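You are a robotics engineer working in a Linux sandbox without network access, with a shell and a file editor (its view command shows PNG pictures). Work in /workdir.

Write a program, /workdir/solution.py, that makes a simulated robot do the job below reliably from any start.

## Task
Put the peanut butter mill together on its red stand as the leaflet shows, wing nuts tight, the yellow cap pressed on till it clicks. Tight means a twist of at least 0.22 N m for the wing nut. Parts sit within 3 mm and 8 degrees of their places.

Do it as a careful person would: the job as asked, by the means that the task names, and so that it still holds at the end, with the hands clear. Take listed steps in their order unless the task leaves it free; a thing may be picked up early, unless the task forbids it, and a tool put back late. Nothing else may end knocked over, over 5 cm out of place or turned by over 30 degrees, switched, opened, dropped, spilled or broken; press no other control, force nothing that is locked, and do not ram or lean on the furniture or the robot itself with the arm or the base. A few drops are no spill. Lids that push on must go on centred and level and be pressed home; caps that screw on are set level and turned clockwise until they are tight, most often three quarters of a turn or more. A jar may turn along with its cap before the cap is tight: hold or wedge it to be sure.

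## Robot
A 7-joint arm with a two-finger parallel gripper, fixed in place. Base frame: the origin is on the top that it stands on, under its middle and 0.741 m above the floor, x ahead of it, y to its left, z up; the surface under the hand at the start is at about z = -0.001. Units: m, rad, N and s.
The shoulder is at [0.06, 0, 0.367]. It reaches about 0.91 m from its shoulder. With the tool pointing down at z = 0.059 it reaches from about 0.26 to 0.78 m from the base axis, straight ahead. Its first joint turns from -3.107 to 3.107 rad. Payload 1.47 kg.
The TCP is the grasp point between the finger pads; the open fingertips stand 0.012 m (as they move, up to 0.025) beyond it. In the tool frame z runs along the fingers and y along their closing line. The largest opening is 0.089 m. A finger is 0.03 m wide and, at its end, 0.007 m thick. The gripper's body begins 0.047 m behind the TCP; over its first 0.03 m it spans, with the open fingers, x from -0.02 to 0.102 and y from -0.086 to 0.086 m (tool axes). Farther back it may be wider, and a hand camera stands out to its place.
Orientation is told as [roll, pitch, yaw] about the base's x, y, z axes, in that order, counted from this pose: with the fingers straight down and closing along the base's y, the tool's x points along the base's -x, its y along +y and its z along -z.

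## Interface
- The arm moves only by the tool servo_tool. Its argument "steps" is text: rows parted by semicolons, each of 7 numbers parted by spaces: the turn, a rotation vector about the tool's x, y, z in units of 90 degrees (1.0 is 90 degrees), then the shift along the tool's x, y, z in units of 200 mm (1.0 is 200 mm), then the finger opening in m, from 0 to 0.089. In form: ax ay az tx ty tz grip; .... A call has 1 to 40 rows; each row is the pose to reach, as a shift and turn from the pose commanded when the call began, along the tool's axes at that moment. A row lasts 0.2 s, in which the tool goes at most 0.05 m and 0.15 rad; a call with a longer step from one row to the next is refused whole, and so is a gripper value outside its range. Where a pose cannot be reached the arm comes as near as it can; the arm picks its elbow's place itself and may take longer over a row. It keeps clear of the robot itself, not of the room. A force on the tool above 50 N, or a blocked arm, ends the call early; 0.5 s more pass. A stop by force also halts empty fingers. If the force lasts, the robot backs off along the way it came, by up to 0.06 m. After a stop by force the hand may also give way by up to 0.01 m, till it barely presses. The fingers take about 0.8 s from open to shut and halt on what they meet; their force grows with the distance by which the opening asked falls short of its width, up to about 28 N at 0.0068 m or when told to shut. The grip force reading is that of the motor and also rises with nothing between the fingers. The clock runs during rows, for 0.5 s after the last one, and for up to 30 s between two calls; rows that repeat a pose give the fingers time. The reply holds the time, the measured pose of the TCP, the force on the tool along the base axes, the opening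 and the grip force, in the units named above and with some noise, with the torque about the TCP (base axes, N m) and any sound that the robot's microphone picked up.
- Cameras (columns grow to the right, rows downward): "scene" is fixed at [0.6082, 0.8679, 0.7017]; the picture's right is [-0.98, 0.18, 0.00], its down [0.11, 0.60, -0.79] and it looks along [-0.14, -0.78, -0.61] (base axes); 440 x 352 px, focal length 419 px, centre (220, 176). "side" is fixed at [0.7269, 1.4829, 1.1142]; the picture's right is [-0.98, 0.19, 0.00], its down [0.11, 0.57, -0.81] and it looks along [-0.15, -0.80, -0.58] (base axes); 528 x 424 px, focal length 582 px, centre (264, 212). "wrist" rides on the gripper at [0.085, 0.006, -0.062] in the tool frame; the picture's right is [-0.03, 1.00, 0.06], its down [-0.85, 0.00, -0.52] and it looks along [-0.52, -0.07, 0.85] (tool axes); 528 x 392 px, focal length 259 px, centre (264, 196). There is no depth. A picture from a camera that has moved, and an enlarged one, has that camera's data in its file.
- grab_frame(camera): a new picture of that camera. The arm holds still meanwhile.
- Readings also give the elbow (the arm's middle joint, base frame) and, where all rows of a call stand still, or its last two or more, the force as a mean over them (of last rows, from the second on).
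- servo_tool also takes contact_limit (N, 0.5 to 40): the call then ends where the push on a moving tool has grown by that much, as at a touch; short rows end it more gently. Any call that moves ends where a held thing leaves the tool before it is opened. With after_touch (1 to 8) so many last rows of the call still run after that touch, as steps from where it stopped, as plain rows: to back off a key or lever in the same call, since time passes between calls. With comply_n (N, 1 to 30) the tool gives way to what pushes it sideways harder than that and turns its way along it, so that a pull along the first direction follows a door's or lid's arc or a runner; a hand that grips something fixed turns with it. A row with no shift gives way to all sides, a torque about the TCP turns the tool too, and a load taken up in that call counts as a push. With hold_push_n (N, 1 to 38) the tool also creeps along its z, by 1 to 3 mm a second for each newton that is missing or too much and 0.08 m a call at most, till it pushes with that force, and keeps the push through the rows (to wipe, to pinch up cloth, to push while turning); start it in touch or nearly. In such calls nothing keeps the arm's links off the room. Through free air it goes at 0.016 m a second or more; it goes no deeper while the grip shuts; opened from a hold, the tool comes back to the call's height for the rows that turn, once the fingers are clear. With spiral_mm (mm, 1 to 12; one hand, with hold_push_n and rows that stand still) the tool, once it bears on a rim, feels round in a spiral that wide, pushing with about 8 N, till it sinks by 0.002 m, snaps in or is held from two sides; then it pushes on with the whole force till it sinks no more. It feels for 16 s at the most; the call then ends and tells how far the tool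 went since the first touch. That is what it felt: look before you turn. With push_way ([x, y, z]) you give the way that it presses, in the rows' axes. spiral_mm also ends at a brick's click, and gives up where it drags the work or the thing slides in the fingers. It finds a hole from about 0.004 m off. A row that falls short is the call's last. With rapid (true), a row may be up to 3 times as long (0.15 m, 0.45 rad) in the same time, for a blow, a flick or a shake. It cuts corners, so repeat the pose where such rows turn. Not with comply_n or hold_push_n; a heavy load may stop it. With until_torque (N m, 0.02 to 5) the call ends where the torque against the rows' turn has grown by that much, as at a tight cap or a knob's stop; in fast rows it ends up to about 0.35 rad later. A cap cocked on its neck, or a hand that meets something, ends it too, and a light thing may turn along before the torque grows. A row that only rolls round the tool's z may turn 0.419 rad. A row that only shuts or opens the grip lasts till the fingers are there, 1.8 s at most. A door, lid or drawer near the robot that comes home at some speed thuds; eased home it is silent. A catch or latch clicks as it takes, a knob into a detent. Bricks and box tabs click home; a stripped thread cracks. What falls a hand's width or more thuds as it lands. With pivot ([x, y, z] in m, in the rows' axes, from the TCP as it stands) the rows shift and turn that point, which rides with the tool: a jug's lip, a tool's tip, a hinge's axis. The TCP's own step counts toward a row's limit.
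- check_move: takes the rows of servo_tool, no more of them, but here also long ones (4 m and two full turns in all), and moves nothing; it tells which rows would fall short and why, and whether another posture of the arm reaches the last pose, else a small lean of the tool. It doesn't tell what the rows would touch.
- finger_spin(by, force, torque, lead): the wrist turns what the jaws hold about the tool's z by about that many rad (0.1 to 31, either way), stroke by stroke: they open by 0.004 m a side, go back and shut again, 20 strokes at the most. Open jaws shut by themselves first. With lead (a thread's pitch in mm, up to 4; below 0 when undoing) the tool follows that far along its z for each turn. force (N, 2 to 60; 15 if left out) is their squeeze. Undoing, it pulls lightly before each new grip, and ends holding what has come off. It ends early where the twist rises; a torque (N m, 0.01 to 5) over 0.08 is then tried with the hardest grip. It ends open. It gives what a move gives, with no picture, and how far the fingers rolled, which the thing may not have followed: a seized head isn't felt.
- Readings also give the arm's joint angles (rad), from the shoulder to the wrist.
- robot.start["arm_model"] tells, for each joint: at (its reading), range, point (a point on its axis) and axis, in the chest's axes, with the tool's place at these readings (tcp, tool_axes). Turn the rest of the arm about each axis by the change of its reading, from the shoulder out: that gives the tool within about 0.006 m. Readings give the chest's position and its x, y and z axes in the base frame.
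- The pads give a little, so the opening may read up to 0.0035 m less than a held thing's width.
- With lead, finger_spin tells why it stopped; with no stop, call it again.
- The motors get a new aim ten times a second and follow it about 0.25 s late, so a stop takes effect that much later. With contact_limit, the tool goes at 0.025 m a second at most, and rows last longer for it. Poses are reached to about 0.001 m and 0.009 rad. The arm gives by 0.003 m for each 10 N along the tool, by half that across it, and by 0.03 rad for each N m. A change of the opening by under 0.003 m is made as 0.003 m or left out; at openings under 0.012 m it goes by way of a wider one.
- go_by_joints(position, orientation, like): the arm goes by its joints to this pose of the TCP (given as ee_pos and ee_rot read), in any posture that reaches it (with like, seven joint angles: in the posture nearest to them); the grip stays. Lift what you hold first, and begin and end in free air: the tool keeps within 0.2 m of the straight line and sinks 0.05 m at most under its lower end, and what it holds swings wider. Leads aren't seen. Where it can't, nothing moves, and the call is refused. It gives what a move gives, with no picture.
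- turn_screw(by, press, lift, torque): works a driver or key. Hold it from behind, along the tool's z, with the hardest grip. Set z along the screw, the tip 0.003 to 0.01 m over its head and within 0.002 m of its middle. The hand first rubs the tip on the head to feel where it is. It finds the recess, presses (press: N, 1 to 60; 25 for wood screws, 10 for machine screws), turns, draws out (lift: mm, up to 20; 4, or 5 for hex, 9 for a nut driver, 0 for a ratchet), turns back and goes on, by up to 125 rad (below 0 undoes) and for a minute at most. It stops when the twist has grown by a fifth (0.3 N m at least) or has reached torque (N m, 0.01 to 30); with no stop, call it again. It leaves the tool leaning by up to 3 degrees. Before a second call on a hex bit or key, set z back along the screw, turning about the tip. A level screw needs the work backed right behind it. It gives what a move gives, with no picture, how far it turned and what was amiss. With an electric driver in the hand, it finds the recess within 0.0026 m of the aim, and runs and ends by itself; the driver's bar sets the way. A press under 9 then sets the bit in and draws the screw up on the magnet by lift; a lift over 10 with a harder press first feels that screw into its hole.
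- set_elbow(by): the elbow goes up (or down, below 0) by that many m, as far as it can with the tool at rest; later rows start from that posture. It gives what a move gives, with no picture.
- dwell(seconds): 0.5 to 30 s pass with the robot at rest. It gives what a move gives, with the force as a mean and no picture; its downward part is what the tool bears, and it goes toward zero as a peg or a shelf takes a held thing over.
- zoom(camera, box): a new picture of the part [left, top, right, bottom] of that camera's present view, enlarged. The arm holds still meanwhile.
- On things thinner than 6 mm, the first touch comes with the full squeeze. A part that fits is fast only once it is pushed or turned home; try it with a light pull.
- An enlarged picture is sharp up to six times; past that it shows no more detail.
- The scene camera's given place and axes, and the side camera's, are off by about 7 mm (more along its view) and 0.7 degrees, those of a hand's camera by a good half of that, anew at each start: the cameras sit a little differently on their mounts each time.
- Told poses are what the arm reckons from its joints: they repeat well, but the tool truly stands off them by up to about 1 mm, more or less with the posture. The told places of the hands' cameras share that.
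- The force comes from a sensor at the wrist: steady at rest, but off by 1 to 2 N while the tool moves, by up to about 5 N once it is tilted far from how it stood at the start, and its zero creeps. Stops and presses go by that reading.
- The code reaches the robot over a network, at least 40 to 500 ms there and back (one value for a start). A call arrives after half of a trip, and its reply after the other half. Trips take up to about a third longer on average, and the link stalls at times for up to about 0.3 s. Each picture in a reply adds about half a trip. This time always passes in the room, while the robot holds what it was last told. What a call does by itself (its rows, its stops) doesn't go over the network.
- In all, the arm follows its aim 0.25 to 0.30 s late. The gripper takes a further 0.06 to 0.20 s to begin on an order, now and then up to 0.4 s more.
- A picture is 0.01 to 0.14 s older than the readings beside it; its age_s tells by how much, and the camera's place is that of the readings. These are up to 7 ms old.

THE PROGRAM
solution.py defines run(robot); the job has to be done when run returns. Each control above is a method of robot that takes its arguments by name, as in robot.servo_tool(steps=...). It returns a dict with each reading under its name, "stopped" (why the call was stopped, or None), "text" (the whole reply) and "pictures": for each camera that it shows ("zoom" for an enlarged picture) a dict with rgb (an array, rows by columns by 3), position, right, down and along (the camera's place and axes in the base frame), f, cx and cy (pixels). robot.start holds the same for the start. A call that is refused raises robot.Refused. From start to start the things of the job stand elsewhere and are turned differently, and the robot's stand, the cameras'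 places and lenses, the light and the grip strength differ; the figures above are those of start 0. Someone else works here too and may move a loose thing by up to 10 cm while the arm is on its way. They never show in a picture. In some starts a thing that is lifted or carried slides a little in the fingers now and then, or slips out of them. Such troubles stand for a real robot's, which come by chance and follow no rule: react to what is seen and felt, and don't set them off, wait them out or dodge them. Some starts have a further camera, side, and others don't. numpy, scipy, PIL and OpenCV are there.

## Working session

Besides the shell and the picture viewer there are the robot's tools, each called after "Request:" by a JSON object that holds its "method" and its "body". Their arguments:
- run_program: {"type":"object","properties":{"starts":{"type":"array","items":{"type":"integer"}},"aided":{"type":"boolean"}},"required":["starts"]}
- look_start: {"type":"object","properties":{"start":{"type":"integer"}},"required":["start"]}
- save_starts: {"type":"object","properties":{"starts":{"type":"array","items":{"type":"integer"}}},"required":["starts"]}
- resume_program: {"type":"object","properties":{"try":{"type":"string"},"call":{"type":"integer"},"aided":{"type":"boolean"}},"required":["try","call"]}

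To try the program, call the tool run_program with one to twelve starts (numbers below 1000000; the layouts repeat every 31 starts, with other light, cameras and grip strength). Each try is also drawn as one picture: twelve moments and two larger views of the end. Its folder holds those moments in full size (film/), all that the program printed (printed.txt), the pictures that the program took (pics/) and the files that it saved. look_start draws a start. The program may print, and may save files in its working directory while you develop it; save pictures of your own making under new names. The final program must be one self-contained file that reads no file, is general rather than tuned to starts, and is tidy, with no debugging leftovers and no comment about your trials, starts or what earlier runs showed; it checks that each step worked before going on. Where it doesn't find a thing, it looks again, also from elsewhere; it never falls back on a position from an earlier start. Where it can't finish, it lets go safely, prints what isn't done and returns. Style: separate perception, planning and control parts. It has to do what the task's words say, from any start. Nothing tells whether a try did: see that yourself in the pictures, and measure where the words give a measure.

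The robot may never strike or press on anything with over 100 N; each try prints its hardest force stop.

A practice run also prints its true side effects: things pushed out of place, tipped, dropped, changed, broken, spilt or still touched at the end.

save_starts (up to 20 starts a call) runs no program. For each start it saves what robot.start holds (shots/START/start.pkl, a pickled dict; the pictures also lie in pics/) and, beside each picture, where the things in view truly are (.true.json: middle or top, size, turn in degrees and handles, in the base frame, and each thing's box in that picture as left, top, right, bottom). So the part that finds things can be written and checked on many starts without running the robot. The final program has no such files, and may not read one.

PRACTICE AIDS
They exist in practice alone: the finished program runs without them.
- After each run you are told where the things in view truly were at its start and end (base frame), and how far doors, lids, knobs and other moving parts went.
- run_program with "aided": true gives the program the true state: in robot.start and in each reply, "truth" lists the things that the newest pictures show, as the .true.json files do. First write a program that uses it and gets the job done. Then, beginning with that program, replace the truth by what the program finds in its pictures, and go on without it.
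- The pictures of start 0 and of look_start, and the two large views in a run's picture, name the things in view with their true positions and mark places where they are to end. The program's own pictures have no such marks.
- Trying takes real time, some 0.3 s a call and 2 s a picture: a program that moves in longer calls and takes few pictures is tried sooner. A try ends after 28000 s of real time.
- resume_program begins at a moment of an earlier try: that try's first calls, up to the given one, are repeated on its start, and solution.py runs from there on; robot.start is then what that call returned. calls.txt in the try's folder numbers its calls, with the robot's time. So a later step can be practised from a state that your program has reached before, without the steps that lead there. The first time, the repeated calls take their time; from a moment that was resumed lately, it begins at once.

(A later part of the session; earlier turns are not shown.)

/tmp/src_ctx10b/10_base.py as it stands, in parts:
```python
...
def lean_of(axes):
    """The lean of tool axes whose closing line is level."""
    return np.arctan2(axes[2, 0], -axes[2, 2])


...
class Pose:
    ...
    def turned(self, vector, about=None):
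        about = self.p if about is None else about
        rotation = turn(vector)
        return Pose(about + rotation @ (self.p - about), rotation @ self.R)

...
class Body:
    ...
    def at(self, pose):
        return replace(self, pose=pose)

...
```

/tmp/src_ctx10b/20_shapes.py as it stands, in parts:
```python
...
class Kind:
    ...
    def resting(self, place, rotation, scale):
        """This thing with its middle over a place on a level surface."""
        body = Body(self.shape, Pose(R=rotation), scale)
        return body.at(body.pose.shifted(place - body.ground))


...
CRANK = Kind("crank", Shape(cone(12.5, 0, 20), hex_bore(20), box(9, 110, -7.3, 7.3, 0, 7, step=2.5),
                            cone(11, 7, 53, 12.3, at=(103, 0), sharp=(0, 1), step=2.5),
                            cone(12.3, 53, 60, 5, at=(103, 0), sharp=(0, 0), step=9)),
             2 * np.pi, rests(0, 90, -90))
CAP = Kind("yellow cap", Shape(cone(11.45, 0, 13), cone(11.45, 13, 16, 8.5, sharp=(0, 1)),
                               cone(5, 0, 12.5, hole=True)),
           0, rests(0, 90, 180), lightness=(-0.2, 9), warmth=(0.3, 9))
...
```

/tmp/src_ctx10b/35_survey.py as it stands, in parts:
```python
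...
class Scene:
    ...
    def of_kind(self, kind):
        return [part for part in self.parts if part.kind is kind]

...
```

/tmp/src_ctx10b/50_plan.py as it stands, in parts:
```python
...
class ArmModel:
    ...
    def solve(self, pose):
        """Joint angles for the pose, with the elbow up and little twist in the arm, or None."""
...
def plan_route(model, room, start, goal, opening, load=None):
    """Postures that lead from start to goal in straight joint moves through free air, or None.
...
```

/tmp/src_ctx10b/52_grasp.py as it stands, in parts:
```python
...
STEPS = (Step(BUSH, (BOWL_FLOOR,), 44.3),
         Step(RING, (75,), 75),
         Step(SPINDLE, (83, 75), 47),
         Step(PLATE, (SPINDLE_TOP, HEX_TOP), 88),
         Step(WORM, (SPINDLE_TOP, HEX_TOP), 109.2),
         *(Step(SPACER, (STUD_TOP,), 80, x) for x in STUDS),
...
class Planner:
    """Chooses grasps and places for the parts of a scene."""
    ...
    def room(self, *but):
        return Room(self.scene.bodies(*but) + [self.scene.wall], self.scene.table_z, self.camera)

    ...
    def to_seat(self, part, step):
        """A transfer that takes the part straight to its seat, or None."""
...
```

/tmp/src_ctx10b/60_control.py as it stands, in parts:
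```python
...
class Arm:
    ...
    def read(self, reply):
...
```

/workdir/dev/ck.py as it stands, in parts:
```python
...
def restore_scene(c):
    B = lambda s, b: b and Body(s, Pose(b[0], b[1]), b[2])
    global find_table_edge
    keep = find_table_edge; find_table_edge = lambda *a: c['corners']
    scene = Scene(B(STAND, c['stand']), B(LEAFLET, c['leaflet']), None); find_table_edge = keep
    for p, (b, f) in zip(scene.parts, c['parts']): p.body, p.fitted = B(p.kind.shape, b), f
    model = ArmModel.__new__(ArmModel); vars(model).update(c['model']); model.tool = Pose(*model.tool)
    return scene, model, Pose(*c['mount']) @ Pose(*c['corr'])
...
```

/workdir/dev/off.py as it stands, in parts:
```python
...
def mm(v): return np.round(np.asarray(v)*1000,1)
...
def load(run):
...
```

View /tmp/f316.png

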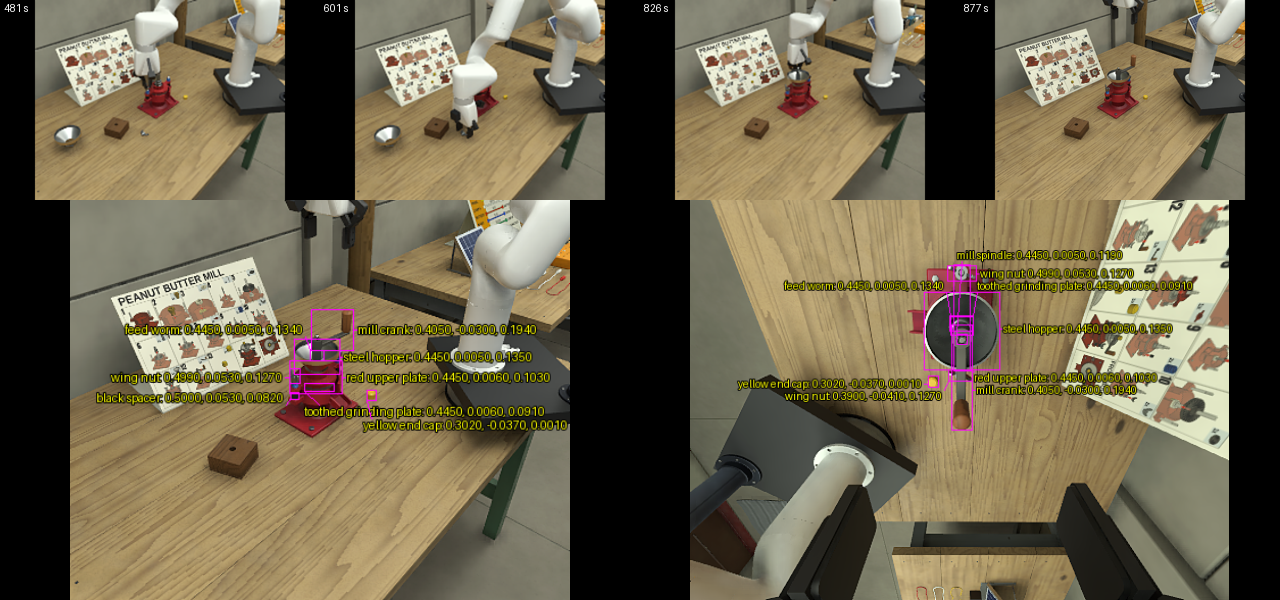

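```bash
cd /workdir && for d in runs/*; do k=${d##*start}; k=${k%%_*}; [ $((k%31)) = 6 ] && ls $d/ck_14.pkl 2>/dev/null; done; cat > dev/t50.py <<'EOF'
exec(open('/workdir/dev/off.py').read()); exec(open('/workdir/dev/ck.py').read())
rng=np.random.default_rng(0)
for trial in range(8):
    c=pickle.load(open('runs/030_start68/ck_14.pkl','rb')); scene,model,mount=restore_scene(c)
    part=scene.of_kind(CAP)[0]
    part.body=CAP.resting(np.array([.302,-.037,scene.table_z])+np.r_[rng.normal(0,.001,2),0]*(trial>0),np.eye(3),scene.scale)
    cr=scene.of_kind(CRANK)[0]; cr.body=cr.body.at(cr.body.pose.turned(Z*rng.normal(0,.02)))
    pl=Planner(model,scene,mount); t0=time.time(); t=pl.to_seat(part,STEPS[14])
    if not t: print('none'); continue
    q0=model.solve(Pose(*c['aim'])); q1=model.solve(t.source.path[-1]); t1=time.time()
    r=plan_route(model,pl.room(None),q0,q1,t.source.opening)
    print([np.round(mm(p.p)).astype(int).tolist() for p in t.source.path[::2]],'lean %.2f yaw %.0f cost %.2f'%(lean_of(t.source.path[0].R),np.degrees(t.source.path[0].yaw),t.cost),'route',r and len(r),'%.1f %.1f'%(t1-t0,time.time()-t1))
EOF
python dev/t50.py
```

```text
runs/030_start68/ck_14.pkl
[[304, -45, 24], [300, -30, 133]] lean 0.20 yaw -75 cost 1.57 route 2 1.3 0.5
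[[302, -38, 22], [289, 11, 62]] lean 0.00 yaw 150 cost 1.85 route 3 2.2 0.2
[[303, -36, 22], [290, 12, 62]] lean 0.00 yaw 150 cost 1.97 route 3 2.1 0.2
[[301, -38, 22], [288, 11, 62]] lean 0.00 yaw 150 cost 1.84 route 3 2.1 0.2
[[300, -37, 22], [287, 11, 62]] lean 0.00 yaw 150 cost 1.89 route 3 2.0 0.2
[[301, -38, 22], [288, 11, 62]] lean 0.00 yaw 150 cost 1.88 route 3 2.1 0.2
[[305, -44, 24], [300, -29, 133]] lean 0.20 yaw -75 cost 1.61 route 2 1.5 0.5
[[303, -38, 22], [290, 11, 62]] lean 0.00 yaw 150 cost 1.90 route 3 2.4 0.2
```

```bash
cd /workdir && md5sum solution.py && wc -l solution.py src/*.py && ls runs | tail -20 && cat runs/043_start316/printed.txt 2>/dev/null | head -50; ls runs/*316*
```

```text
8896e288a679a537909db9dd73be1a25  solution.py
  2455 solution.py
   347 src/10_base.py
   123 src/20_shapes.py
   232 src/30_view.py
   372 src/35_survey.py
    62 src/37_inhand.py
   223 src/50_plan.py
   374 src/52_grasp.py
   113 src/60_control.py
    41 src/62_eye.py
   125 src/64_scout.py
   358 src/66_fitter.py
    85 src/70_job.py
  4910 total
040_start209
040_start210
041_start147
041_start150
041_start151
041_start152
041_start153
041_start154
042_start310
042_start311
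042_start312
042_start313
042_start314
042_start315
043_start316
043_start317
043_start318
043_start319
043_start320
043_start321
Setback: the arm did not get through.
Setback: the arm did not get through.
Setback: the arm did not get through.
Setback: the arm did not get through.
Setback: the arm did not get through.
Setback: the arm did not get through.
Setback: the arm did not get through.
Setback: the arm did not get through.
Setback: the arm did not get through.
Setback: the arm did not get through.
Setback: the arm did not get through.
Setback: the arm did not get through.
Setback: the arm did not get through.
Setback: the arm did not get through.
Setback: the arm did not get through.
Not done: yellow cap
calls.txt
film
film.png
pics
printed.txt
solution.py
```

```bash
cd /workdir && cat src/50_plan.py src/52_grasp.py
```

```text
# =============================================================================
# Planning: the arm's reach, the hand's room, routes and grasps
# =============================================================================

class ArmModel:
    """Forward and inverse kinematics from the model that the robot tells."""

    def __init__(self, start):
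        model = start["arm_model"]
        chest = Pose(np.array(start["chest position"]),
                     turn(turn_vector(np.array(start["chest axes"]).T)))
        self.home = np.array(model["at"])
        self.low, self.high = np.array(model["range"]).T + [[0.06], [-0.06]]
        self.low[3] = 0.52
        self.low[6] += 0.12
        self.high[6] -= 0.12
        self.points = chest.apply(np.array(model["point"]))
        self.axes = unit(np.array(model["axis"]) @ chest.R.T)
        self.tool = chest @ Pose(np.array(model["tcp"]),
                                 turn(turn_vector(np.array(model["tool_axes"]).T)))
        self.shoulder = self.points[0]

    def forward(self, joints):
        """The tool's pose, and a point on each joint's axis and that axis."""
        link, points, axes = Pose(), [], []
        for point, axis, angle in zip(self.points, self.axes, joints - self.home):
            points.append(link.apply(point))
            axes.append(link.R @ axis)
            rotation = turn(axis * angle)
            link = link @ Pose(point - rotation @ point, rotation)
        return link @ self.tool, np.array(points), np.array(axes)

    def bearing(self, point):
        return heading(point - self.shoulder)

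    def span(self, point):
        return norm((point - self.shoulder)[..., :2])

    def awkwardness(self, joints):
        """Grows from 0 to 1 as a joint nears its limit or the wrist straightens, and on as that bends up."""
        slack = min((joints - self.low).min(), (self.high - joints).min(), joints[5])
        return np.clip(1 - slack / 0.3, 0, 1.5)

    def solve(self, pose):
        """Joint angles for the pose, with the elbow up and little twist in the arm, or None."""
        wrist = pose.p - 0.25 * pose.R[:, 2]
        if norm(wrist - self.shoulder) > 0.725:
            return None
        bearing = self.bearing(wrist)
        roll = wrap(bearing - heading(pose.R[:, 1]) - np.pi / 2)
        wrist_down = self.settle(pose, [bearing, 0.2, 0, 1.8, 0, 0.9, roll], afresh=True)
        if wrist_down is not None and abs(wrist_down[4]) < 2:
            return wrist_down
        wrist_up = self.settle(pose, [bearing, 0.7, 0, 2.4, 0, -1.2, roll], afresh=True)
        return wrist_up if wrist_up is not None and abs(wrist_up[4]) < 1.1 else wrist_down

    def settle(self, pose, seed, afresh=False):
        """Joint angles for the pose that are near the seed, or None."""
        joints = np.array(seed, float)
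        twist = np.array([0, 0, 1.0, 0, 0.6, 0, 0])
        for round_ in range(40):
            tool, points, axes = self.forward(joints)
            error = np.r_[pose.p - tool.p, 0.3 * cv2.Rodrigues(pose.R @ tool.R.T)[0].ravel()]
            if round_ > 8 * afresh and np.abs(error).max() < 1e-4:
                break
            rates = np.vstack([np.cross(axes, tool.p - points).T, 0.3 * axes.T])
            ease = -0.7 * twist * joints * (round_ < 8)
            step = ease + rates.T @ np.linalg.solve(rates @ rates.T + 1e-5 * np.eye(6), error - rates @ ease)
            joints += step / max(1.0, np.abs(step).max() / 0.4)
        else:
            return None
        if afresh:
            joints[6] = wrap(joints[6])
        return joints if self.allows(joints, points) else None

    def allows(self, joints, points):
        from_post = norm((np.linspace(points[1], points[3], 9) - CAMERA_POST)[:, :2]).min()
        return ((joints > self.low) & (joints < self.high)).all() and from_post > 0.11


PAD_HALF = 16 * MM
FULL_OPENING = 89 * MM


def fingertip(opening):
    """How far the fingertips stand beyond the TCP."""
    return np.interp(opening / MM, (0, 10, 20, 30, 40, 55, 70, 89),
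                     (24.4, 25.2, 25.4, 25.1, 24.2, 22.1, 18.7, 12.1)) * MM


@lru_cache(maxsize=None)
def finger_boxes(opening_mm):
    """The fingers and their links as boxes in the tool frame (mm)."""
    y, tip = opening_mm / 2, fingertip(opening_mm * MM) / MM
    one = [(-16, 16, y, y + 7.5, tip - 41, tip), (-9, 9, y + 7, y + 15, tip - 45, tip - 8),
           (-14.5, 14.5, min(y + 4, 22), y + 19, -50, tip - 40), (-7, 7, y + 17, y + 35, -70, tip - 46),
           (-7, 7, y + 30, min(y + 52, 87), -95, tip - 58)]
    return np.array(one + [(x0, x1, -y1, -y0, z0, z1) for x0, x1, y0, y1, z0, z1 in one])


@lru_cache(maxsize=None)
def finger_shape(opening_mm):
    return Shape(*(box(*b, step=20) for b in finger_boxes(opening_mm)), box(-26, 26, -53, 53, -90, -47, step=20))


class Room:
    """Tells how much room the hand, the arm and a held thing have among some bodies."""

    def __init__(self, bodies, table_z, camera):
        self.points = np.vstack([b.skin for b in bodies])
        self.tree = cKDTree(self.points)
        self.table_z = table_z
        x, y, z = camera.apply(-16 * MM * Z) / MM
        self.bulk = np.array([(-26, 26, -53, 53, -85, -47), (-37, 37, -53, 53, -150, -85),
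                              (-58, -33, -18, 18, -121, -82), (30, x, y - 12, y + 12, -130, z - 5),
                              (x - 19, x + 19, y - 17, y + 17, z - 19, z + 19), (-44, 44, -58, 58, -300, -150)])

    def hand_boxes(self, opening):
        """The middles and half sizes of the hand's boxes, and how much bigger each one counts."""
        fingers = finger_boxes(round(opening / MM))
        boxes = np.vstack([fingers, self.bulk]) * MM
        spare = np.r_[np.zeros(len(fingers)), np.full(len(self.bulk), 3 * MM)]
        return (boxes[:, ::2] + boxes[:, 1::2]) / 2, (boxes[:, 1::2] - boxes[:, ::2]) / 2, spare

    def over_table(self, tool, opening):
        """How high each of the hand's boxes is over the table."""
        middles, halves, spare = self.hand_boxes(opening)
        return tool.apply(middles)[:, 2] - halves @ np.abs(tool.R[2]) - spare - self.table_z

    def for_hand(self, tool, opening, enough=0.03):
        """The least gap round the hand; the fingers may come as near to the table as they like."""
        heights = self.over_table(tool, opening)
        if heights.min() < 0:
            return heights.min()
        middles, halves, spare = self.hand_boxes(opening)
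        centres, gap = tool.apply(middles), min(enough, heights[spare > 0].min())
        nearest = self.tree.query(centres, distance_upper_bound=0.25)[0] - norm(halves) - spare
        for k in np.argsort(nearest):
            if nearest[k] > gap or gap < 0:
                break
            near = self.tree.query_ball_point(centres[k], norm(halves[k]) + gap + spare[k] + 1e-6)
            out = np.abs(tool.local(self.points[near]) - middles[k]) - halves[k]
            gap = min(gap, (norm(np.maximum(out, 0)) + np.minimum(out.max(1), 0)).min() - spare[k])
        return gap

    def for_points(self, points, enough=0.03):
        return min(enough, self.tree.query(points, distance_upper_bound=enough)[0].min())

    def for_arm(self, joint_points, enough=0.03):
        thickness = 0.075
        return self.for_points(np.linspace(joint_points[3], joint_points[5], 8), enough + thickness) - thickness


def even_legs(model, a, b, tipping, depth=4):
    """Postures from a on to b between which the tool does not dip, nor tip by more than that; or None."""
    first, last = model.forward(a)[0], model.forward(b)[0]

    def evened(share):
        tool = model.forward(a + share * (b - a))[0]
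        up = unit(first.R[2] + share * (last.R[2] - first.R[2]))
        height = max(tool.p[2], first.p[2] + share * (last.p[2] - first.p[2]))
        pose = Pose(np.r_[tool.p[:2], height], between(tool.R @ up, Z) @ tool.R)
        return pose, max(np.divide(tool.apart(pose), (0.04, tipping)))

    if max(evened(share)[1] for share in (0.25, 0.5, 0.75)) < 1:
        return [b]
    halfway = model.settle(evened(0.5)[0], (a + b) / 2) if depth else None
    before = halfway is not None and even_legs(model, a, halfway, tipping, depth - 1)
    after = before and even_legs(model, halfway, b, tipping, depth - 1)
    return before + after if after else None


def plan_route(model, room, start, goal, opening, load=None):
    """Postures that lead from start to goal in straight joint moves through free air, or None.

    The load is a held body, placed in the tool frame; it is kept as steady as the way allows.
    """
    def gap(joints):
        tool, points, _ = model.forward(joints)
        gaps = [room.for_hand(tool, opening), room.for_arm(points),
                tool.apply(fingertip(opening) * Z)[2] - room.table_z]
        if load is not None:
            skin = tool.apply(load.skin[::5])
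            gaps += [room.for_points(skin), skin[:, 2].min() - room.table_z]
        return min(gaps)

    def detours(joints):
        tool = model.forward(joints)[0]
        inner = model.shoulder + 0.42 * towards(model.bearing(tool.p))
        places = [np.r_[(tool.p + inner)[:2] / 2, 0.33], np.r_[inner[:2], 0.47], tool.p + 0.1 * Z, tool.p + 0.22 * Z,
                  *(tool.p + 0.06 * Z + 0.06 * towards(circle(6)))]
        options = [model.settle(Pose(place, tool.R), joints) for place in places]
        options.append(model.solve(Pose(places[1], leaning(model.bearing(tool.p), 0.4))))
        return [option for option in options if option is not None and gap(option) > 0.01]

    def length(a, b):
        return np.abs(b - a) @ [0.6, 0.6, 0.4, 0.5, 0.25, 0.3, 0.15]

    @lru_cache(maxsize=None)
    def free_legs(a, b, tipping, margin):
        legs = even_legs(model, nodes[a], nodes[b], tipping) or ([nodes[b]] if tipping > 1 else [])
        postures = [p + share * (q - p) for p, q in zip([nodes[a], *legs], legs)
                    for share in spaced(length(p, q), 0.035, 2)]
        for k in np.argsort(np.arange(len(postures)) % 4):
            need = min(margin, 0.7 * gaps[a] + 0.002 * k, 0.7 * gaps[b] + 0.002 * (len(postures) - 1 - k))
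            if gap(postures[k]) < need:
                return []
        return legs

    nodes = np.array([start, goal, *detours(start), *detours(goal)])
    gaps = [gap(node) for node in nodes]
    for tipping, margin in ((0.12, 0.025), (0.12, 0.012), (0.3, 0.012), (3, 0.006)):
        costs = 0.2 + length(nodes[:, None], nodes)
        while (onward := dijkstra(costs, indices=1, return_predecessors=True)[1])[0] >= 0:
            node, route = 0, []
            while node != 1 and (legs := free_legs(node, onward[node], tipping if load else 3, margin)):
                node, route = onward[node], route + legs
            if node == 1:
                return route
            costs[node, onward[node]] = costs[onward[node], node] = np.inf
    return None


@dataclass(frozen=True)
class Step:
    """A step of the leaflet, in the stand's axes (mm).

    The part goes down at x. Its foot passes the ledges, heights at which it may catch
    on the mill, and ends at the height seat.
    """
    kind: Kind
    ledges: tuple
    seat: float
    x: float = 0.0

    @property
    def entry(self):
        return self.ledges[0]

    @property
    def rise(self):
        """The length (m) of its way down."""
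        return (self.entry - self.seat) * MM


SPINDLE_TOP, HEX_TOP, STUD_TOP = 207.4, 191.2, 136.0
STUDS = (-STUD_X, STUD_X)
KEYED = (PLATE, WORM, CRANK)
STEPS = (Step(BUSH, (BOWL_FLOOR,), 44.3),
         Step(RING, (75,), 75),
         Step(SPINDLE, (83, 75), 47),
         Step(PLATE, (SPINDLE_TOP, HEX_TOP), 88),
         Step(WORM, (SPINDLE_TOP, HEX_TOP), 109.2),
         *(Step(SPACER, (STUD_TOP,), 80, x) for x in STUDS),
         Step(UPPER, (SPINDLE_TOP, STUD_TOP), 97.9),
         *(Step(SPRING, (STUD_TOP,), 106.8, x) for x in STUDS),
         *(Step(NUT, (STUD_TOP,), 131.2, x) for x in STUDS),
         Step(HOPPER, (SPINDLE_TOP, 150, 123.3), 112.3),
         Step(CRANK, (SPINDLE_TOP, HEX_TOP), 175.2),
         Step(CAP, (SPINDLE_TOP,), 198.8))

PAD_SPOTS = np.array(list(itertools.product(np.arange(-14, 14.5, 2), [0], -np.arange(2, 32, 0.4)))) * MM


@dataclass(frozen=True)
class Grip:
    """A way to take a part (mm): the pads lie on two lines along its axis, from low to top.

    The lines are centred on x, in the part's axes, but for aside. The camera's side faces
    any of the yaws, and the lines lie by any of the offsets off the pads' middle. The pads
    stay above floor. With a lean outside leans, the grip only serves to move the part about
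    on the table. A rough grip takes the part as a lump, whichever way it lies, and may turn it.
    """
    width: float
    low: float
    top: float
    floor: float = None
    x: float = 0.0
    aside: float = 0.0
    yaws: tuple = tuple(circle(24))
    offsets: tuple = (0, 8, -8)
    leans: tuple = (-0.25, 0.85)
    rough: bool = False
    cost: float = 0.0

    def holds(self, body, axes, ground_z):
        """For each offset that holds firmly enough: the tool's best pose with these axes, and its cost."""
        across = unit(-axes[:, 1] @ body.pose.R * [1, 1, 0])
        middle = self.x * X + self.aside * across
        lines = np.array([[body.point(*(middle + side * across + z * Z))
                           for z in self.top + spaced(6, 1) * (self.low - self.top)]
                          for side in (-self.width / 2, self.width / 2)])
        lines[..., 2] = np.maximum(lines[..., 2], ground_z + 3.55 * MM)
        tips = lines[:, 0].mean(0) - PAD_SPOTS @ axes.T
        corners = tips[:, None] + PAD_HALF * np.outer((-1, 1), axes[:, 0])
        clear = (corners[..., 2] > ground_z + (1.5 + abs(axes[2, 1]) * (self.width / 2 + 12)) * MM).all(1)
        if axes[:, 2] @ body.pose.R[:, 2] < -0.3:
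            clear &= (body.pose.local(corners)[..., 2] > (self.floor or self.low) * body.scale * MM).all(1)
        on_pads = (lines - tips[:, None, None]) @ axes
        inside = np.minimum(PAD_HALF - np.abs(on_pads[..., 0]), -on_pads[..., 2])
        firmness = np.clip(inside / (3 * MM), 0, 1).mean(2).min(1) * clear
        merit = firmness + 2 * PAD_SPOTS[:, 2] + 20 * np.minimum(inside, 6 * MM).mean((1, 2))
        choices = {(merit - 8 * np.abs(on_pads[..., 0].mean((1, 2)) - offset * MM)).argmax(): offset
                   for offset in self.offsets[::-1]}
        for best, offset in choices.items():
            if firmness[best] > 0.15:
                yield (Pose(tips[best] - fingertip(self.width * body.scale * MM) * axes[:, 2], axes),
                       self.cost + 2 * (1 - firmness[best]) + 0.06 * abs(offset))


ACROSS, NO_LEAN = (np.pi / 2, -np.pi / 2), (9, 9)
GRIPS = {
    BUSH: [Grip(32, 23.4, 30.7), Grip(32, 21.7, 30.7, floor=2, leans=NO_LEAN), Grip(20, 1, 8, leans=NO_LEAN)],
    RING: [Grip(32, 1.5, 8)],
    SPINDLE: [Grip(12, 105, 130, floor=95, yaws=tuple(circle(6) + HEX / 2), leans=(-0.5, 1.2)),
              Grip(12, 70, 90, floor=60, yaws=ACROSS, leans=(0.6, 1.3), cost=1.5)],
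< truncated lines 317-321 >
..., floor=2)],
    NUT: [Grip(38, 12.6, 20.3, floor=-12, yaws=ACROSS, leans=(-1.4, 1.6)),
          Grip(17, 3, 10.8, floor=1.5, yaws=(0, np.pi), cost=1.0)],
    HOPPER: [*(Grip(5.3, 48.5, 59, aside=side * 47.35, offsets=(0,)) for side in (-1, 1)),
             Grip(42.6, 0.5, 1.5, offsets=(0, 12, -12), leans=NO_LEAN)],
    CRANK: [Grip(14.6, 1.5, 7, x=38, yaws=(np.pi,)), Grip(25, 8.5, 20, cost=1.0),
            Grip(23.6, 25, 52, floor=10, x=103, leans=NO_LEAN, cost=2.0)],
    CAP: [Grip(22.9, 3, 13)],
}
ENDWAYS = Grip(21.6, 0, 0, leans=NO_LEAN, rough=True)
LEANS = (0, 0.2, -0.2, 0.4, -0.4, 0.55, -0.55, 0.67, 0.8, 0.95, 1.1)
ROLLS = (0, 0.35, -0.35, 0.7, -0.7, 1.05, -1.05)


def lump_grips(body):
    """Rough grips from all sides; the narrower the better."""
    skin, yaws = (body.skin - body.ground) / body.scale / MM, circle(24)
    across, height = skin @ towards(yaws + np.pi / 2).T, skin[:, 2].max()
    widths = np.ptp(across, axis=0)
    for yaw, width, edge in zip(yaws, widths, across.max(0)):
        yield Grip(width, 0.3 * height, 0.6 * height, floor=1.5, aside=edge - width / 2, yaws=(yaw,), offsets=(0,),
                   leans=NO_LEAN, rough=True, cost=3 * width / widths.min() - 2)


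def is_askew(part):
    """Whether it is a wing nut that lies with one wing on the table; a grip on its wings would flip it."""
    return part.kind is NUT and abs(part.body.pose.R[2, 0]) > 0.14


def holds(part):
    """The ways to hold a resting part: cost, grip and tool pose.

    The closing line is level, or else rolled about the axis of a round part that lies on its side.
    """
    ground, pose = part.body.ground, part.body.pose
    grips = [] if is_askew(part) else GRIPS[part.kind]
    if part.kind is NUT or part.body.radius < SMALL and pose.tilt > 0.3:
        grips = [*grips, *lump_grips(part.body)]
    for grip in grips:
        body = part.body.at(Pose(ground)) if grip.rough else part.body
        rolls = ROLLS if abs(body.pose.R[2, 2]) < 0.95 and grip.yaws == Grip.yaws else (0,)
        for yaw, lean in itertools.product(grip.yaws, LEANS):
            level, axis = leaning(body.pose.yaw + yaw, lean), body.pose.R[:, 2]
            for roll in rolls if abs(level[:, 1] @ axis) < 0.1 else ():
                for tool, cost in grip.holds(body, turn(axis * roll) @ level, ground[2]):
                    yield cost + 1.5 * abs(roll), grip, tool


def resting_lean(part, tool):
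    """The lean with which a hold keeps the part's posture, once its closing line is rolled level."""
    closing = tool.R[:, 1]
    level = unit(np.cross(Z, part.body.pose.R[:, 2])) if abs(closing[2]) > 0.1 else closing
    return lean_of(between(closing, level * np.sign(level @ closing)) @ tool.R)


@dataclass
class Access:
    """The tool's poses from a grasp up into free air, and the opening that there is room for."""
    path: list
    opening: float
    cost: float


@dataclass
class Transfer:
    """How a part is taken, and put where the goal is."""
    grip: Grip
    source: Access
    target: Access
    goal: Body
    cost: float


ROOMY = 6 * MM
SPARES = (16, 7)


def tightness(gap):
    """The cost of a gap that is less than roomy."""
    return 1.5 * (1 - gap / ROOMY) ** 2


def cheapest(options):
    return min(filter(None, options), key=lambda option: option.cost, default=None)


class Planner:
    """Chooses grasps and places for the parts of a scene."""

    def __init__(self, model, scene, camera):
        self.model, self.scene, self.camera = model, scene, camera
        self.bare = Room([scene.stand], scene.table_z, camera)

    def room(self, *but):
        return Room(self.scene.bodies(*but) + [self.scene.wall], self.scene.table_z, self.camera)

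    def strain(self, tool):
        """A cost for how far the wrist leans and turns."""
        twist = wrap(heading(tool.R[:, 0]) - self.model.bearing(tool.p))
        return 0.6 * abs(tool.R[2, 0]) - 0.2 * tool.R[2, 0] + 0.02 * twist ** 2

    def access(self, room, tool, openings, rises, body=None):
        """The best way to the tool's pose, or None; on its way back it first goes up by any of the rises.

        The body is what it is to grasp there.
        """
        joints = self.model.solve(tool) if room.for_hand(tool, openings[-1], 1 * MM) > 0.8 * MM else None
        if joints is None or room.for_arm(self.model.forward(joints)[1]) < 0.01:
            return None
        back, itself, found = -tool.R[:, 2], body and Room([body], -np.inf, self.camera), []
        if body and itself.for_hand(tool, openings[-1] - 4 * MM, 1 * MM) < 0:
            return None
        around = towards(heading(tool.R[:, 1]) + circle(8))
        least = tightness(room.for_hand(tool, openings[-1], ROOMY))
        ways = (0.06 * Z, 0.02 * Z + 0.08 * back, 0.09 * unit(back * [1, 1, 0.15]),
                *(0.06 * Z + 0.03 * around[::2]), *(0.03 * Z + 0.05 * around))
        for rank, (rise, way) in enumerate(itertools.product(rises, ways)):
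            path, cost = [tool, tool.shifted(rise * Z), tool.shifted(rise * Z + way)], 0.2 * np.sqrt(rank)
            if found and cheapest(found).cost < cost + least or room.for_hand(path[-1], openings[-1], 0.013) < 0.012:
                continue
            if body and any(room.for_points(body.skin[::3] + rise * Z + share * way, 4 * MM) < 3 * MM
                            for share in spaced(8, 1)):
                continue
            postures = [joints, self.model.settle(path[1], joints), self.model.solve(path[2])]
            if any(q is None or np.abs(q - joints).max() > 1.0 for q in postures):
                continue
            cost += 0.5 * max(self.model.awkwardness(q) for q in postures)
            poses = [tool] + [a.blend(b, share) for a, b in zip(path, path[1:])
                              for share in spaced(norm(b.p - a.p), 0.014)]
            for narrower, opening in enumerate(openings):
                gap = min(room.for_hand(pose, opening, ROOMY) for pose in poses)
                if gap > 1.2 * MM and not (body and any(itself.for_hand(pose, opening, 1 * MM) < 0.5 * MM
                                                        for pose in poses)):
                    found.append(Access(path, opening, cost + 0.4 * narrower + tightness(gap)))
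                    if gap > 5 * MM:
                        return cheapest(found)
        return cheapest(found)

    def transfer(self, part, options, rise=0.016, spares=SPARES):
        """A good transfer among the options (cost, grip, tool pose that takes, tool pose that lets go), or None.

        To let go, the fingers open by any of the spares (mm) and then go up by rise.
        """
        room, lifts = self.room(part), self.lifts(part)
        known, best = {}, None

        def access(body, tool, grip, margins, rises):
            key = (np.round(np.r_[tool.p, tool.R.ravel()] * 1e4).astype(int).tobytes(), grip.width, margins, rises)
            if key not in known:
                openings = np.minimum((grip.width * body.scale + np.array(margins)) * MM, FULL_OPENING)
                known[key] = self.access(room, tool, openings, rises, body)
            return known[key]

        def is_better(cost):
            return not best or cost < best.cost - 0.1 - 0.004 * len(known)

        options = [(cost + self.strain(tool) + self.strain(end), grip, tool, end) for cost, grip, tool, end in options]
        for cost, grip, tool, end in sorted(options, key=lambda option: option[0]):
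            source = is_better(cost) and access(part.body, tool, grip, SPARES, lifts)
            if source and is_better(cost + source.cost):
                goal = part.body.at(end @ tool.inverse() @ part.body.pose)
                if target := access(goal, end, grip, spares, (rise,)):
                    best = cheapest([best, Transfer(grip, source, target, goal, cost + source.cost + target.cost)])
        return best

    def lifts(self, part):
        """By how much a part may rise before it moves aside: enough to come off what it is threaded on."""
        stand, foot = self.scene.stand, part.body.pose.p
        for step in STEPS:
            mouth = stand.point(step.x, 0, step.entry)
            if step.kind is part.kind and norm((mouth - foot)[:2]) < 0.015:
                return (max(mouth[2] - foot[2], 0) + 0.01,)
        return (0.045,) if part.kind is SPINDLE and part.body.pose.tilt < 0.3 else (0.01, 0.003, 0.022)

    def seat(self, step):
        """The step's part as it sits in the end."""
        stand, spindle = self.scene.stand, self.scene.of_kind(SPINDLE)[0].body
        yaw = stand.pose.yaw
        if step.kind in KEYED:
            yaw += wrap(spindle.pose.yaw - yaw, HEX)
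        return Body(step.kind.shape, Pose(stand.point(step.x, 0, step.seat), turn(Z * yaw)), stand.scale)

    def to_seat(self, part, step):
        """A transfer that takes the part straight to its seat, or None."""
        seat, options = self.seat(step), []
        count = round(2 * np.pi / step.kind.period) if step.kind.period and step.kind is not NUT else 24
        goals = [seat.pose.turned(Z * yaw) for yaw in circle(count)]
        for cost, grip, tool in holds(part) if part.body.pose.tilt < 1.8 else ():
            hold = part.body.pose.inverse() @ tool
            if grip.leans[0] <= lean_of(hold.R) <= grip.leans[1]:
                options += [(cost, grip, tool, goal @ hold) for goal in goals]
        return self.transfer(part, options, step.rise * seat.scale + 0.016, SPARES[1:])

    def free_spots(self, part):
        """Roomy places on the table within easy reach, the best first."""
        scene = self.scene
        chart = Chart(scene.stand.pose.p, 0.45, 0.015)
        places = chart.points(np.dstack(np.meshgrid(*[np.arange(chart.count)] * 2)))
        things = np.vstack([body.skin[::4, :2] for body in scene.bodies(part)])
        sides = unit(np.roll(scene.corners, -1, 0) - scene.corners)
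        inward = np.cross(Z, sides) * np.sign(np.cross(sides[0], sides[1])[2])
        inside = ((places[..., None, :] - scene.corners) * inward).sum(-1).min(-1)
        merit = (np.minimum(cKDTree(things).query(places[..., :2])[0], 0.13)
                 - 0.2 * np.abs(self.model.span(places) - 0.47) - 0.05 * norm(places - part.body.middle))
        usable = ((inside > 0.12) & (np.abs(self.model.span(places) - 0.47) < 0.17)
                  & (scene.wall.pose.local(places)[..., 1] < -0.08))
        return list(itertools.islice(chart.peaks(np.where(usable, merit, -1), 0.08, -0.5), 3))

    def releases(self, part, hold, lean, spot):
        """Options that end a hold with that lean, as low over a spot as the part and the hand can go."""
        cost, grip, tool = hold
        grasp = part.body.pose.inverse() @ tool
        if -0.95 < lean < 1.58:
            rotation = leaning(self.model.bearing(spot), lean) @ grasp.R.T
            end = part.kind.resting(spot, rotation, part.body.scale).pose @ grasp
            drop = max(0.0, 1.4 * MM - self.bare.over_table(end, grip.width * part.body.scale * MM).min())
            for yaw in circle(12) if drop < 8 * MM else ():
                yield cost + 100 * drop, grip, tool, end.shifted(drop * Z).turned(Z * yaw, spot)

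    def righting(self, part, ways, spot):
        """A transfer that tips the part into a more upright posture, or near enough to fall into it."""
        tilts = {round(Pose(R=posture).tilt, 3) for posture in part.kind.postures}
        tilts, options = [tilt for tilt in tilts if tilt < part.body.pose.tilt - 0.3], []
        for (cost, grip, tool), tilt, short, side in itertools.product(ways, tilts, (0, 0.2, 0.42), (1, -1)):
            if not grip.rough:
                lean = wrap(lean_of(part.body.pose.R.T @ tool.R) + side * (tilt + short))
                options += self.releases(part, (cost + 0.6 * tilt + 2 * short, grip, tool), lean, spot)
        return self.transfer(part, options)

    def tipping(self, part, ways, spot):
        """A transfer that stands a wing nut on the end of its lower wing, from where it tips on to its foot."""
        if not is_askew(part):
            return None
        wings = part.body.pose.R[:, 0]
        axes = leaning(heading(wings * wings[2]), -0.04)
        tool = Pose(part.body.ground + 1.5 * MM * Z - fingertip(ENDWAYS.width * MM) * axes[:, 2], axes)
        return self.transfer(part, self.releases(part, (0, ENDWAYS, tool), 1.16, spot), spares=(70,))

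    def moving(self, part, ways, spot):
        """A transfer that keeps the part's posture; if it lies, its top ends pointing away from the robot."""
        axis, outward = part.body.pose.R[:, 2], towards(self.model.bearing(spot))
        options = [option for hold in ways for option in self.releases(part, hold, resting_lean(part, hold[2]), spot)]
        return self.transfer(part, [(cost, grip, tool, end) for cost, grip, tool, end in options
                                    if outward @ end.R @ tool.R.T @ axis > 0.9 * norm(axis[:2]) - 0.2])

    def to_table(self, part):
        """A transfer that leaves the part more upright, or else where it is easier to take; or None."""
        ways = list(holds(part))
        plans = (plan(part, ways, spot) for plan, spot in itertools.product(
            (self.tipping, self.righting, self.moving), self.free_spots(part)))
        return next(filter(None, plans), None)

    def aside(self, part, plan):
        """The transfer of a held part, changed to end on a free spot or else where it began."""
        room, tool = self.room(part), plan.source.path[0]
        leans = [lean_of(part.body.pose.R.T @ tool.R)] * (not plan.grip.rough) + [resting_lean(part, tool)]
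        for lean, spot in itertools.product(leans, self.free_spots(part) if part.kind is not SPINDLE else ()):
            ends = [end for *_, end in self.releases(part, (0, plan.grip, tool), lean, spot)]
            for end in sorted(ends, key=self.strain):
                goal = part.body.at(end @ tool.inverse() @ part.body.pose)
                if access := self.access(room, end, [plan.target.opening], [0.016], goal):
                    return replace(plan, target=access, goal=goal)
        return replace(plan, target=plan.source, goal=part.body)

    def neighbours(self, part):
        """The loose parts that may be in the hand's way to this one, the nearest first."""
        gaps = {other: norm(other.body.skin - part.body.middle).min() for other in self.scene.parts
                if other.body and not other.fitted and other is not part and other.kind not in (BLOCK, SPINDLE)}
        return sorted((other for other in gaps if gaps[other] < 0.1), key=gaps.get)

    def from_above(self, part, tips, yaws):
        """The best way for shut, upright fingers to that point on a fitted part, or None."""
        room = self.room(part)
        ways = [self.access(room, Pose(tips + fingertip(0) * Z, leaning(yaw)), [0.0], [0.008]) for yaw in yaws]
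        return cheapest(way and replace(way, cost=way.cost + self.strain(way.path[0])) for way in ways)
```

```bash
cd /workdir && cat src/60_control.py src/70_job.py
```

```text
# =============================================================================
# Control
# =============================================================================

class Setback(Exception):
    """A step did not work out; it may be tried again."""


class Arm:
    """Moves the arm and keeps track of its readings and of the pose last commanded."""

    def __init__(self, robot):
        self.robot = robot
        self.model = ArmModel(robot.start)
        self.opening = min(robot.start["grip_width"], FULL_OPENING)
        self.has_clicked = False
        self.read(robot.start)
        self.aim = self.tool

    def read(self, reply):
        self.tool = Pose(np.array(reply["ee_pos"]),
                         Rotation.from_euler("xyz", reply["ee_rot"]).as_matrix() @ TOOL_DOWN)
        self.joints = np.array(reply["joint angles"])
        self.force = np.array(reply.get("mean force", reply["ft_force"]))
        self.torque = np.array(reply["moment"])
        self.width = reply["grip_width"]
        self.has_clicked |= bool(re.search("heard: .*(click|snap)", reply["text"]))
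        self.stopped = reply["stopped"] or ("out of reach" if "out of reach" in reply["text"] else None)

    @property
    def is_holding(self):
        return self.width > self.opening + 1 * MM and "left the tool" not in (self.stopped or "")

    def servo(self, poses, **options):
        """One servo call through these poses; tells whether it ran to its end."""
        begin, end, rows = self.aim, poses[-1], []
        for pose in poses:
            step = begin.inverse() @ pose
            numbers = (*turn_vector(step.R) / (np.pi / 2), *step.p / 0.2, min(self.opening, 0.0888))
            rows.append(" ".join(f"{n:.6f}" for n in numbers))
        try:
            self.read(self.robot.servo_tool(steps="; ".join(rows), **options))
        except self.robot.Refused as refusal:
            raise Setback(f"a move was refused ({refusal})")
        way = end.p - begin.p
        if not self.stopped:
            self.aim = end if norm(self.tool.p - end.p) < 8 * MM or norm(self.force) > 4 else self.tool
        elif "on the row's line" in self.stopped and begin.apart(end)[1] < 0.02:
            self.aim = begin.blend(end, (self.tool.p - begin.p) @ way / max(way @ way, 1e-12))
        else:
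            self.aim = self.tool
        return not self.stopped

    def follow(self, poses, **options):
        return all(self.servo(poses[k:k + 40], **options) for k in range(0, len(poses), 40))

    def line(self, *corners, step=0.03):
        """Poses in short steps from the present aim through the corners."""
        poses = []
        for a, b in zip((self.aim, *corners), corners):
            count = int(max(np.divide(a.apart(b), (step, 0.12)))) + 1
            poses += [a.blend(b, (k + 1) / count) for k in range(count)]
        return poses

    def move(self, pose, step=0.03, rest=0, **options):
        return self.follow(self.line(pose, step=step) + [pose] * rest, **options)

    def feel(self, pose, limit, step):
        """Moves slowly towards the pose; tells whether it got there without a touch."""
        return self.move(pose, step, contact_limit=limit)

    def spiral(self, push):
        """Bears down and feels round in a spiral, then follows the way in if there is one."""
        self.servo([self.aim] * 2, hold_push_n=push, spiral_mm=4, push_way=(-Z @ self.aim.R).tolist())
        self.aim = self.tool

    def bear(self, place, push):
        """Bears down with that force, and steers towards a place against the arm's sideways give."""
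        aim = self.aim.shifted((place - self.tool.p) * [1, 1, 0])
        self.follow(self.line(aim, step=1 * MM) + [aim] * 7, hold_push_n=push)

    def grip(self, opening):
        opening = float(np.clip(opening, 0, FULL_OPENING))
        if abs(opening - self.opening) > 1 * MM:
            self.opening = opening
            self.follow([self.aim] * 2)

    def swing_to(self, pose, joints, halvings=3):
        """Goes to a pose by the joints, in the given posture; in shorter legs if it is refused."""
        angles = Rotation.from_matrix(pose.R @ TOOL_DOWN).as_euler("xyz")
        try:
            self.read(self.robot.go_by_joints(position=pose.p.tolist(), orientation=angles.tolist(),
                                              like=joints.tolist()))
        except self.robot.Refused:
            halfway = (self.joints + joints) / 2
            if not halvings or np.abs(joints - halfway).max() < 0.1:
                return self.move(pose)
            return (self.swing_to(self.model.forward(halfway)[0], halfway, halvings - 1)
                    and self.swing_to(pose, joints, halvings - 1))
        arrived = not self.stopped and self.tool.apart(pose)[0] < 5 * MM
        self.aim = pose if arrived else self.tool
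        return arrived

    def travel(self, pose, room, load=None):
        """Goes to a pose through free air; tells whether it got there."""
        goal = self.model.solve(pose)
        route = goal is not None and plan_route(self.model, room, self.joints, goal, self.width, load)
        if not route:
            return False
        poses = [self.model.forward(joints)[0] for joints in route[:-1]] + [pose]
        return all(self.swing_to(*leg) for leg in zip(poses, route))


# =============================================================================
# The job
# =============================================================================

ATTEMPTS = 15


class Job:
    """Works through the leaflet's steps."""

    def __init__(self, robot):
        self.arm = Arm(robot)
        self.eye = Eye(robot, self.arm)
        self.scout = Scout(self.arm, self.eye)
        self.hand, self.chosen = None, {}

    def prepare(self):
        self.scene = self.scout.survey()
        self.planner = Planner(self.arm.model, self.scene, self.eye.mount)
        self.hand = Hand(self.arm, self.eye, self.planner)
        self.fitter = Fitter(self.hand)

    def shift(self, part):
        """Moves a part to a better place or posture on the table; tells whether there was one."""
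        plan = self.hand.approach(part, lambda: self.planner.to_table(part))
        if plan:
            self.hand.take(part, plan)
            self.hand.set_down()
        return plan is not None

    def place(self, part, step):
        """Brings a part to the step's seat, by way of the table if it needs another grip."""
        hand, planner = self.hand, self.planner
        if not part.body:
            self.scout.search(planner, part, step)
            if part.fitted:
                return
        for _ in range(6):
            if plan := hand.approach(part, lambda: planner.to_seat(part, step)):
                hand.take(part, plan)
                self.fitter.insert(step)
                return
            if not any(self.shift(other) for other in (part, *planner.neighbours(part))):
                break
        self.scene.forget(part)
        raise Setback(f"there is no way to take the {part.kind.name}")

    def do(self, step):
        """Does what is left of a step; once begun, it keeps to the same one of two like parts."""
        if step not in self.chosen:
            self.chosen[step] = min(self.scene.of_kind(step.kind), key=lambda part: (part.fitted, not part.body))
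        part = self.chosen[step]
        if not part.fitted:
            self.place(part, step)
        if step.kind is NUT:
            self.fitter.tighten(part)
        if step.kind is CAP:
            self.fitter.press(part)

    def withdraw(self):
        """Leaves the hand empty and well clear of everything."""
        self.hand.recover()
        self.arm.move(self.arm.aim.shifted(0.1 * Z))
        self.arm.grip(FULL_OPENING)

    def persist(self, action, *arguments):
        """Tries an action until it works; tells whether it did."""
        for attempt in range(ATTEMPTS):
            try:
                if attempt and self.hand:
                    self.hand.recover()
                action(*arguments)
                return True
            except Setback as setback:
                print(f"Setback: {setback}.")
        return False


def run(robot):
    job, left = Job(robot), list(STEPS)
    if job.persist(job.prepare):
        while left and job.persist(job.do, left[0]):
            left.pop(0)
        job.persist(job.withdraw)
    print("Not done: " + ", ".join(step.kind.name for step in left) if left else "The mill is put together.")
```

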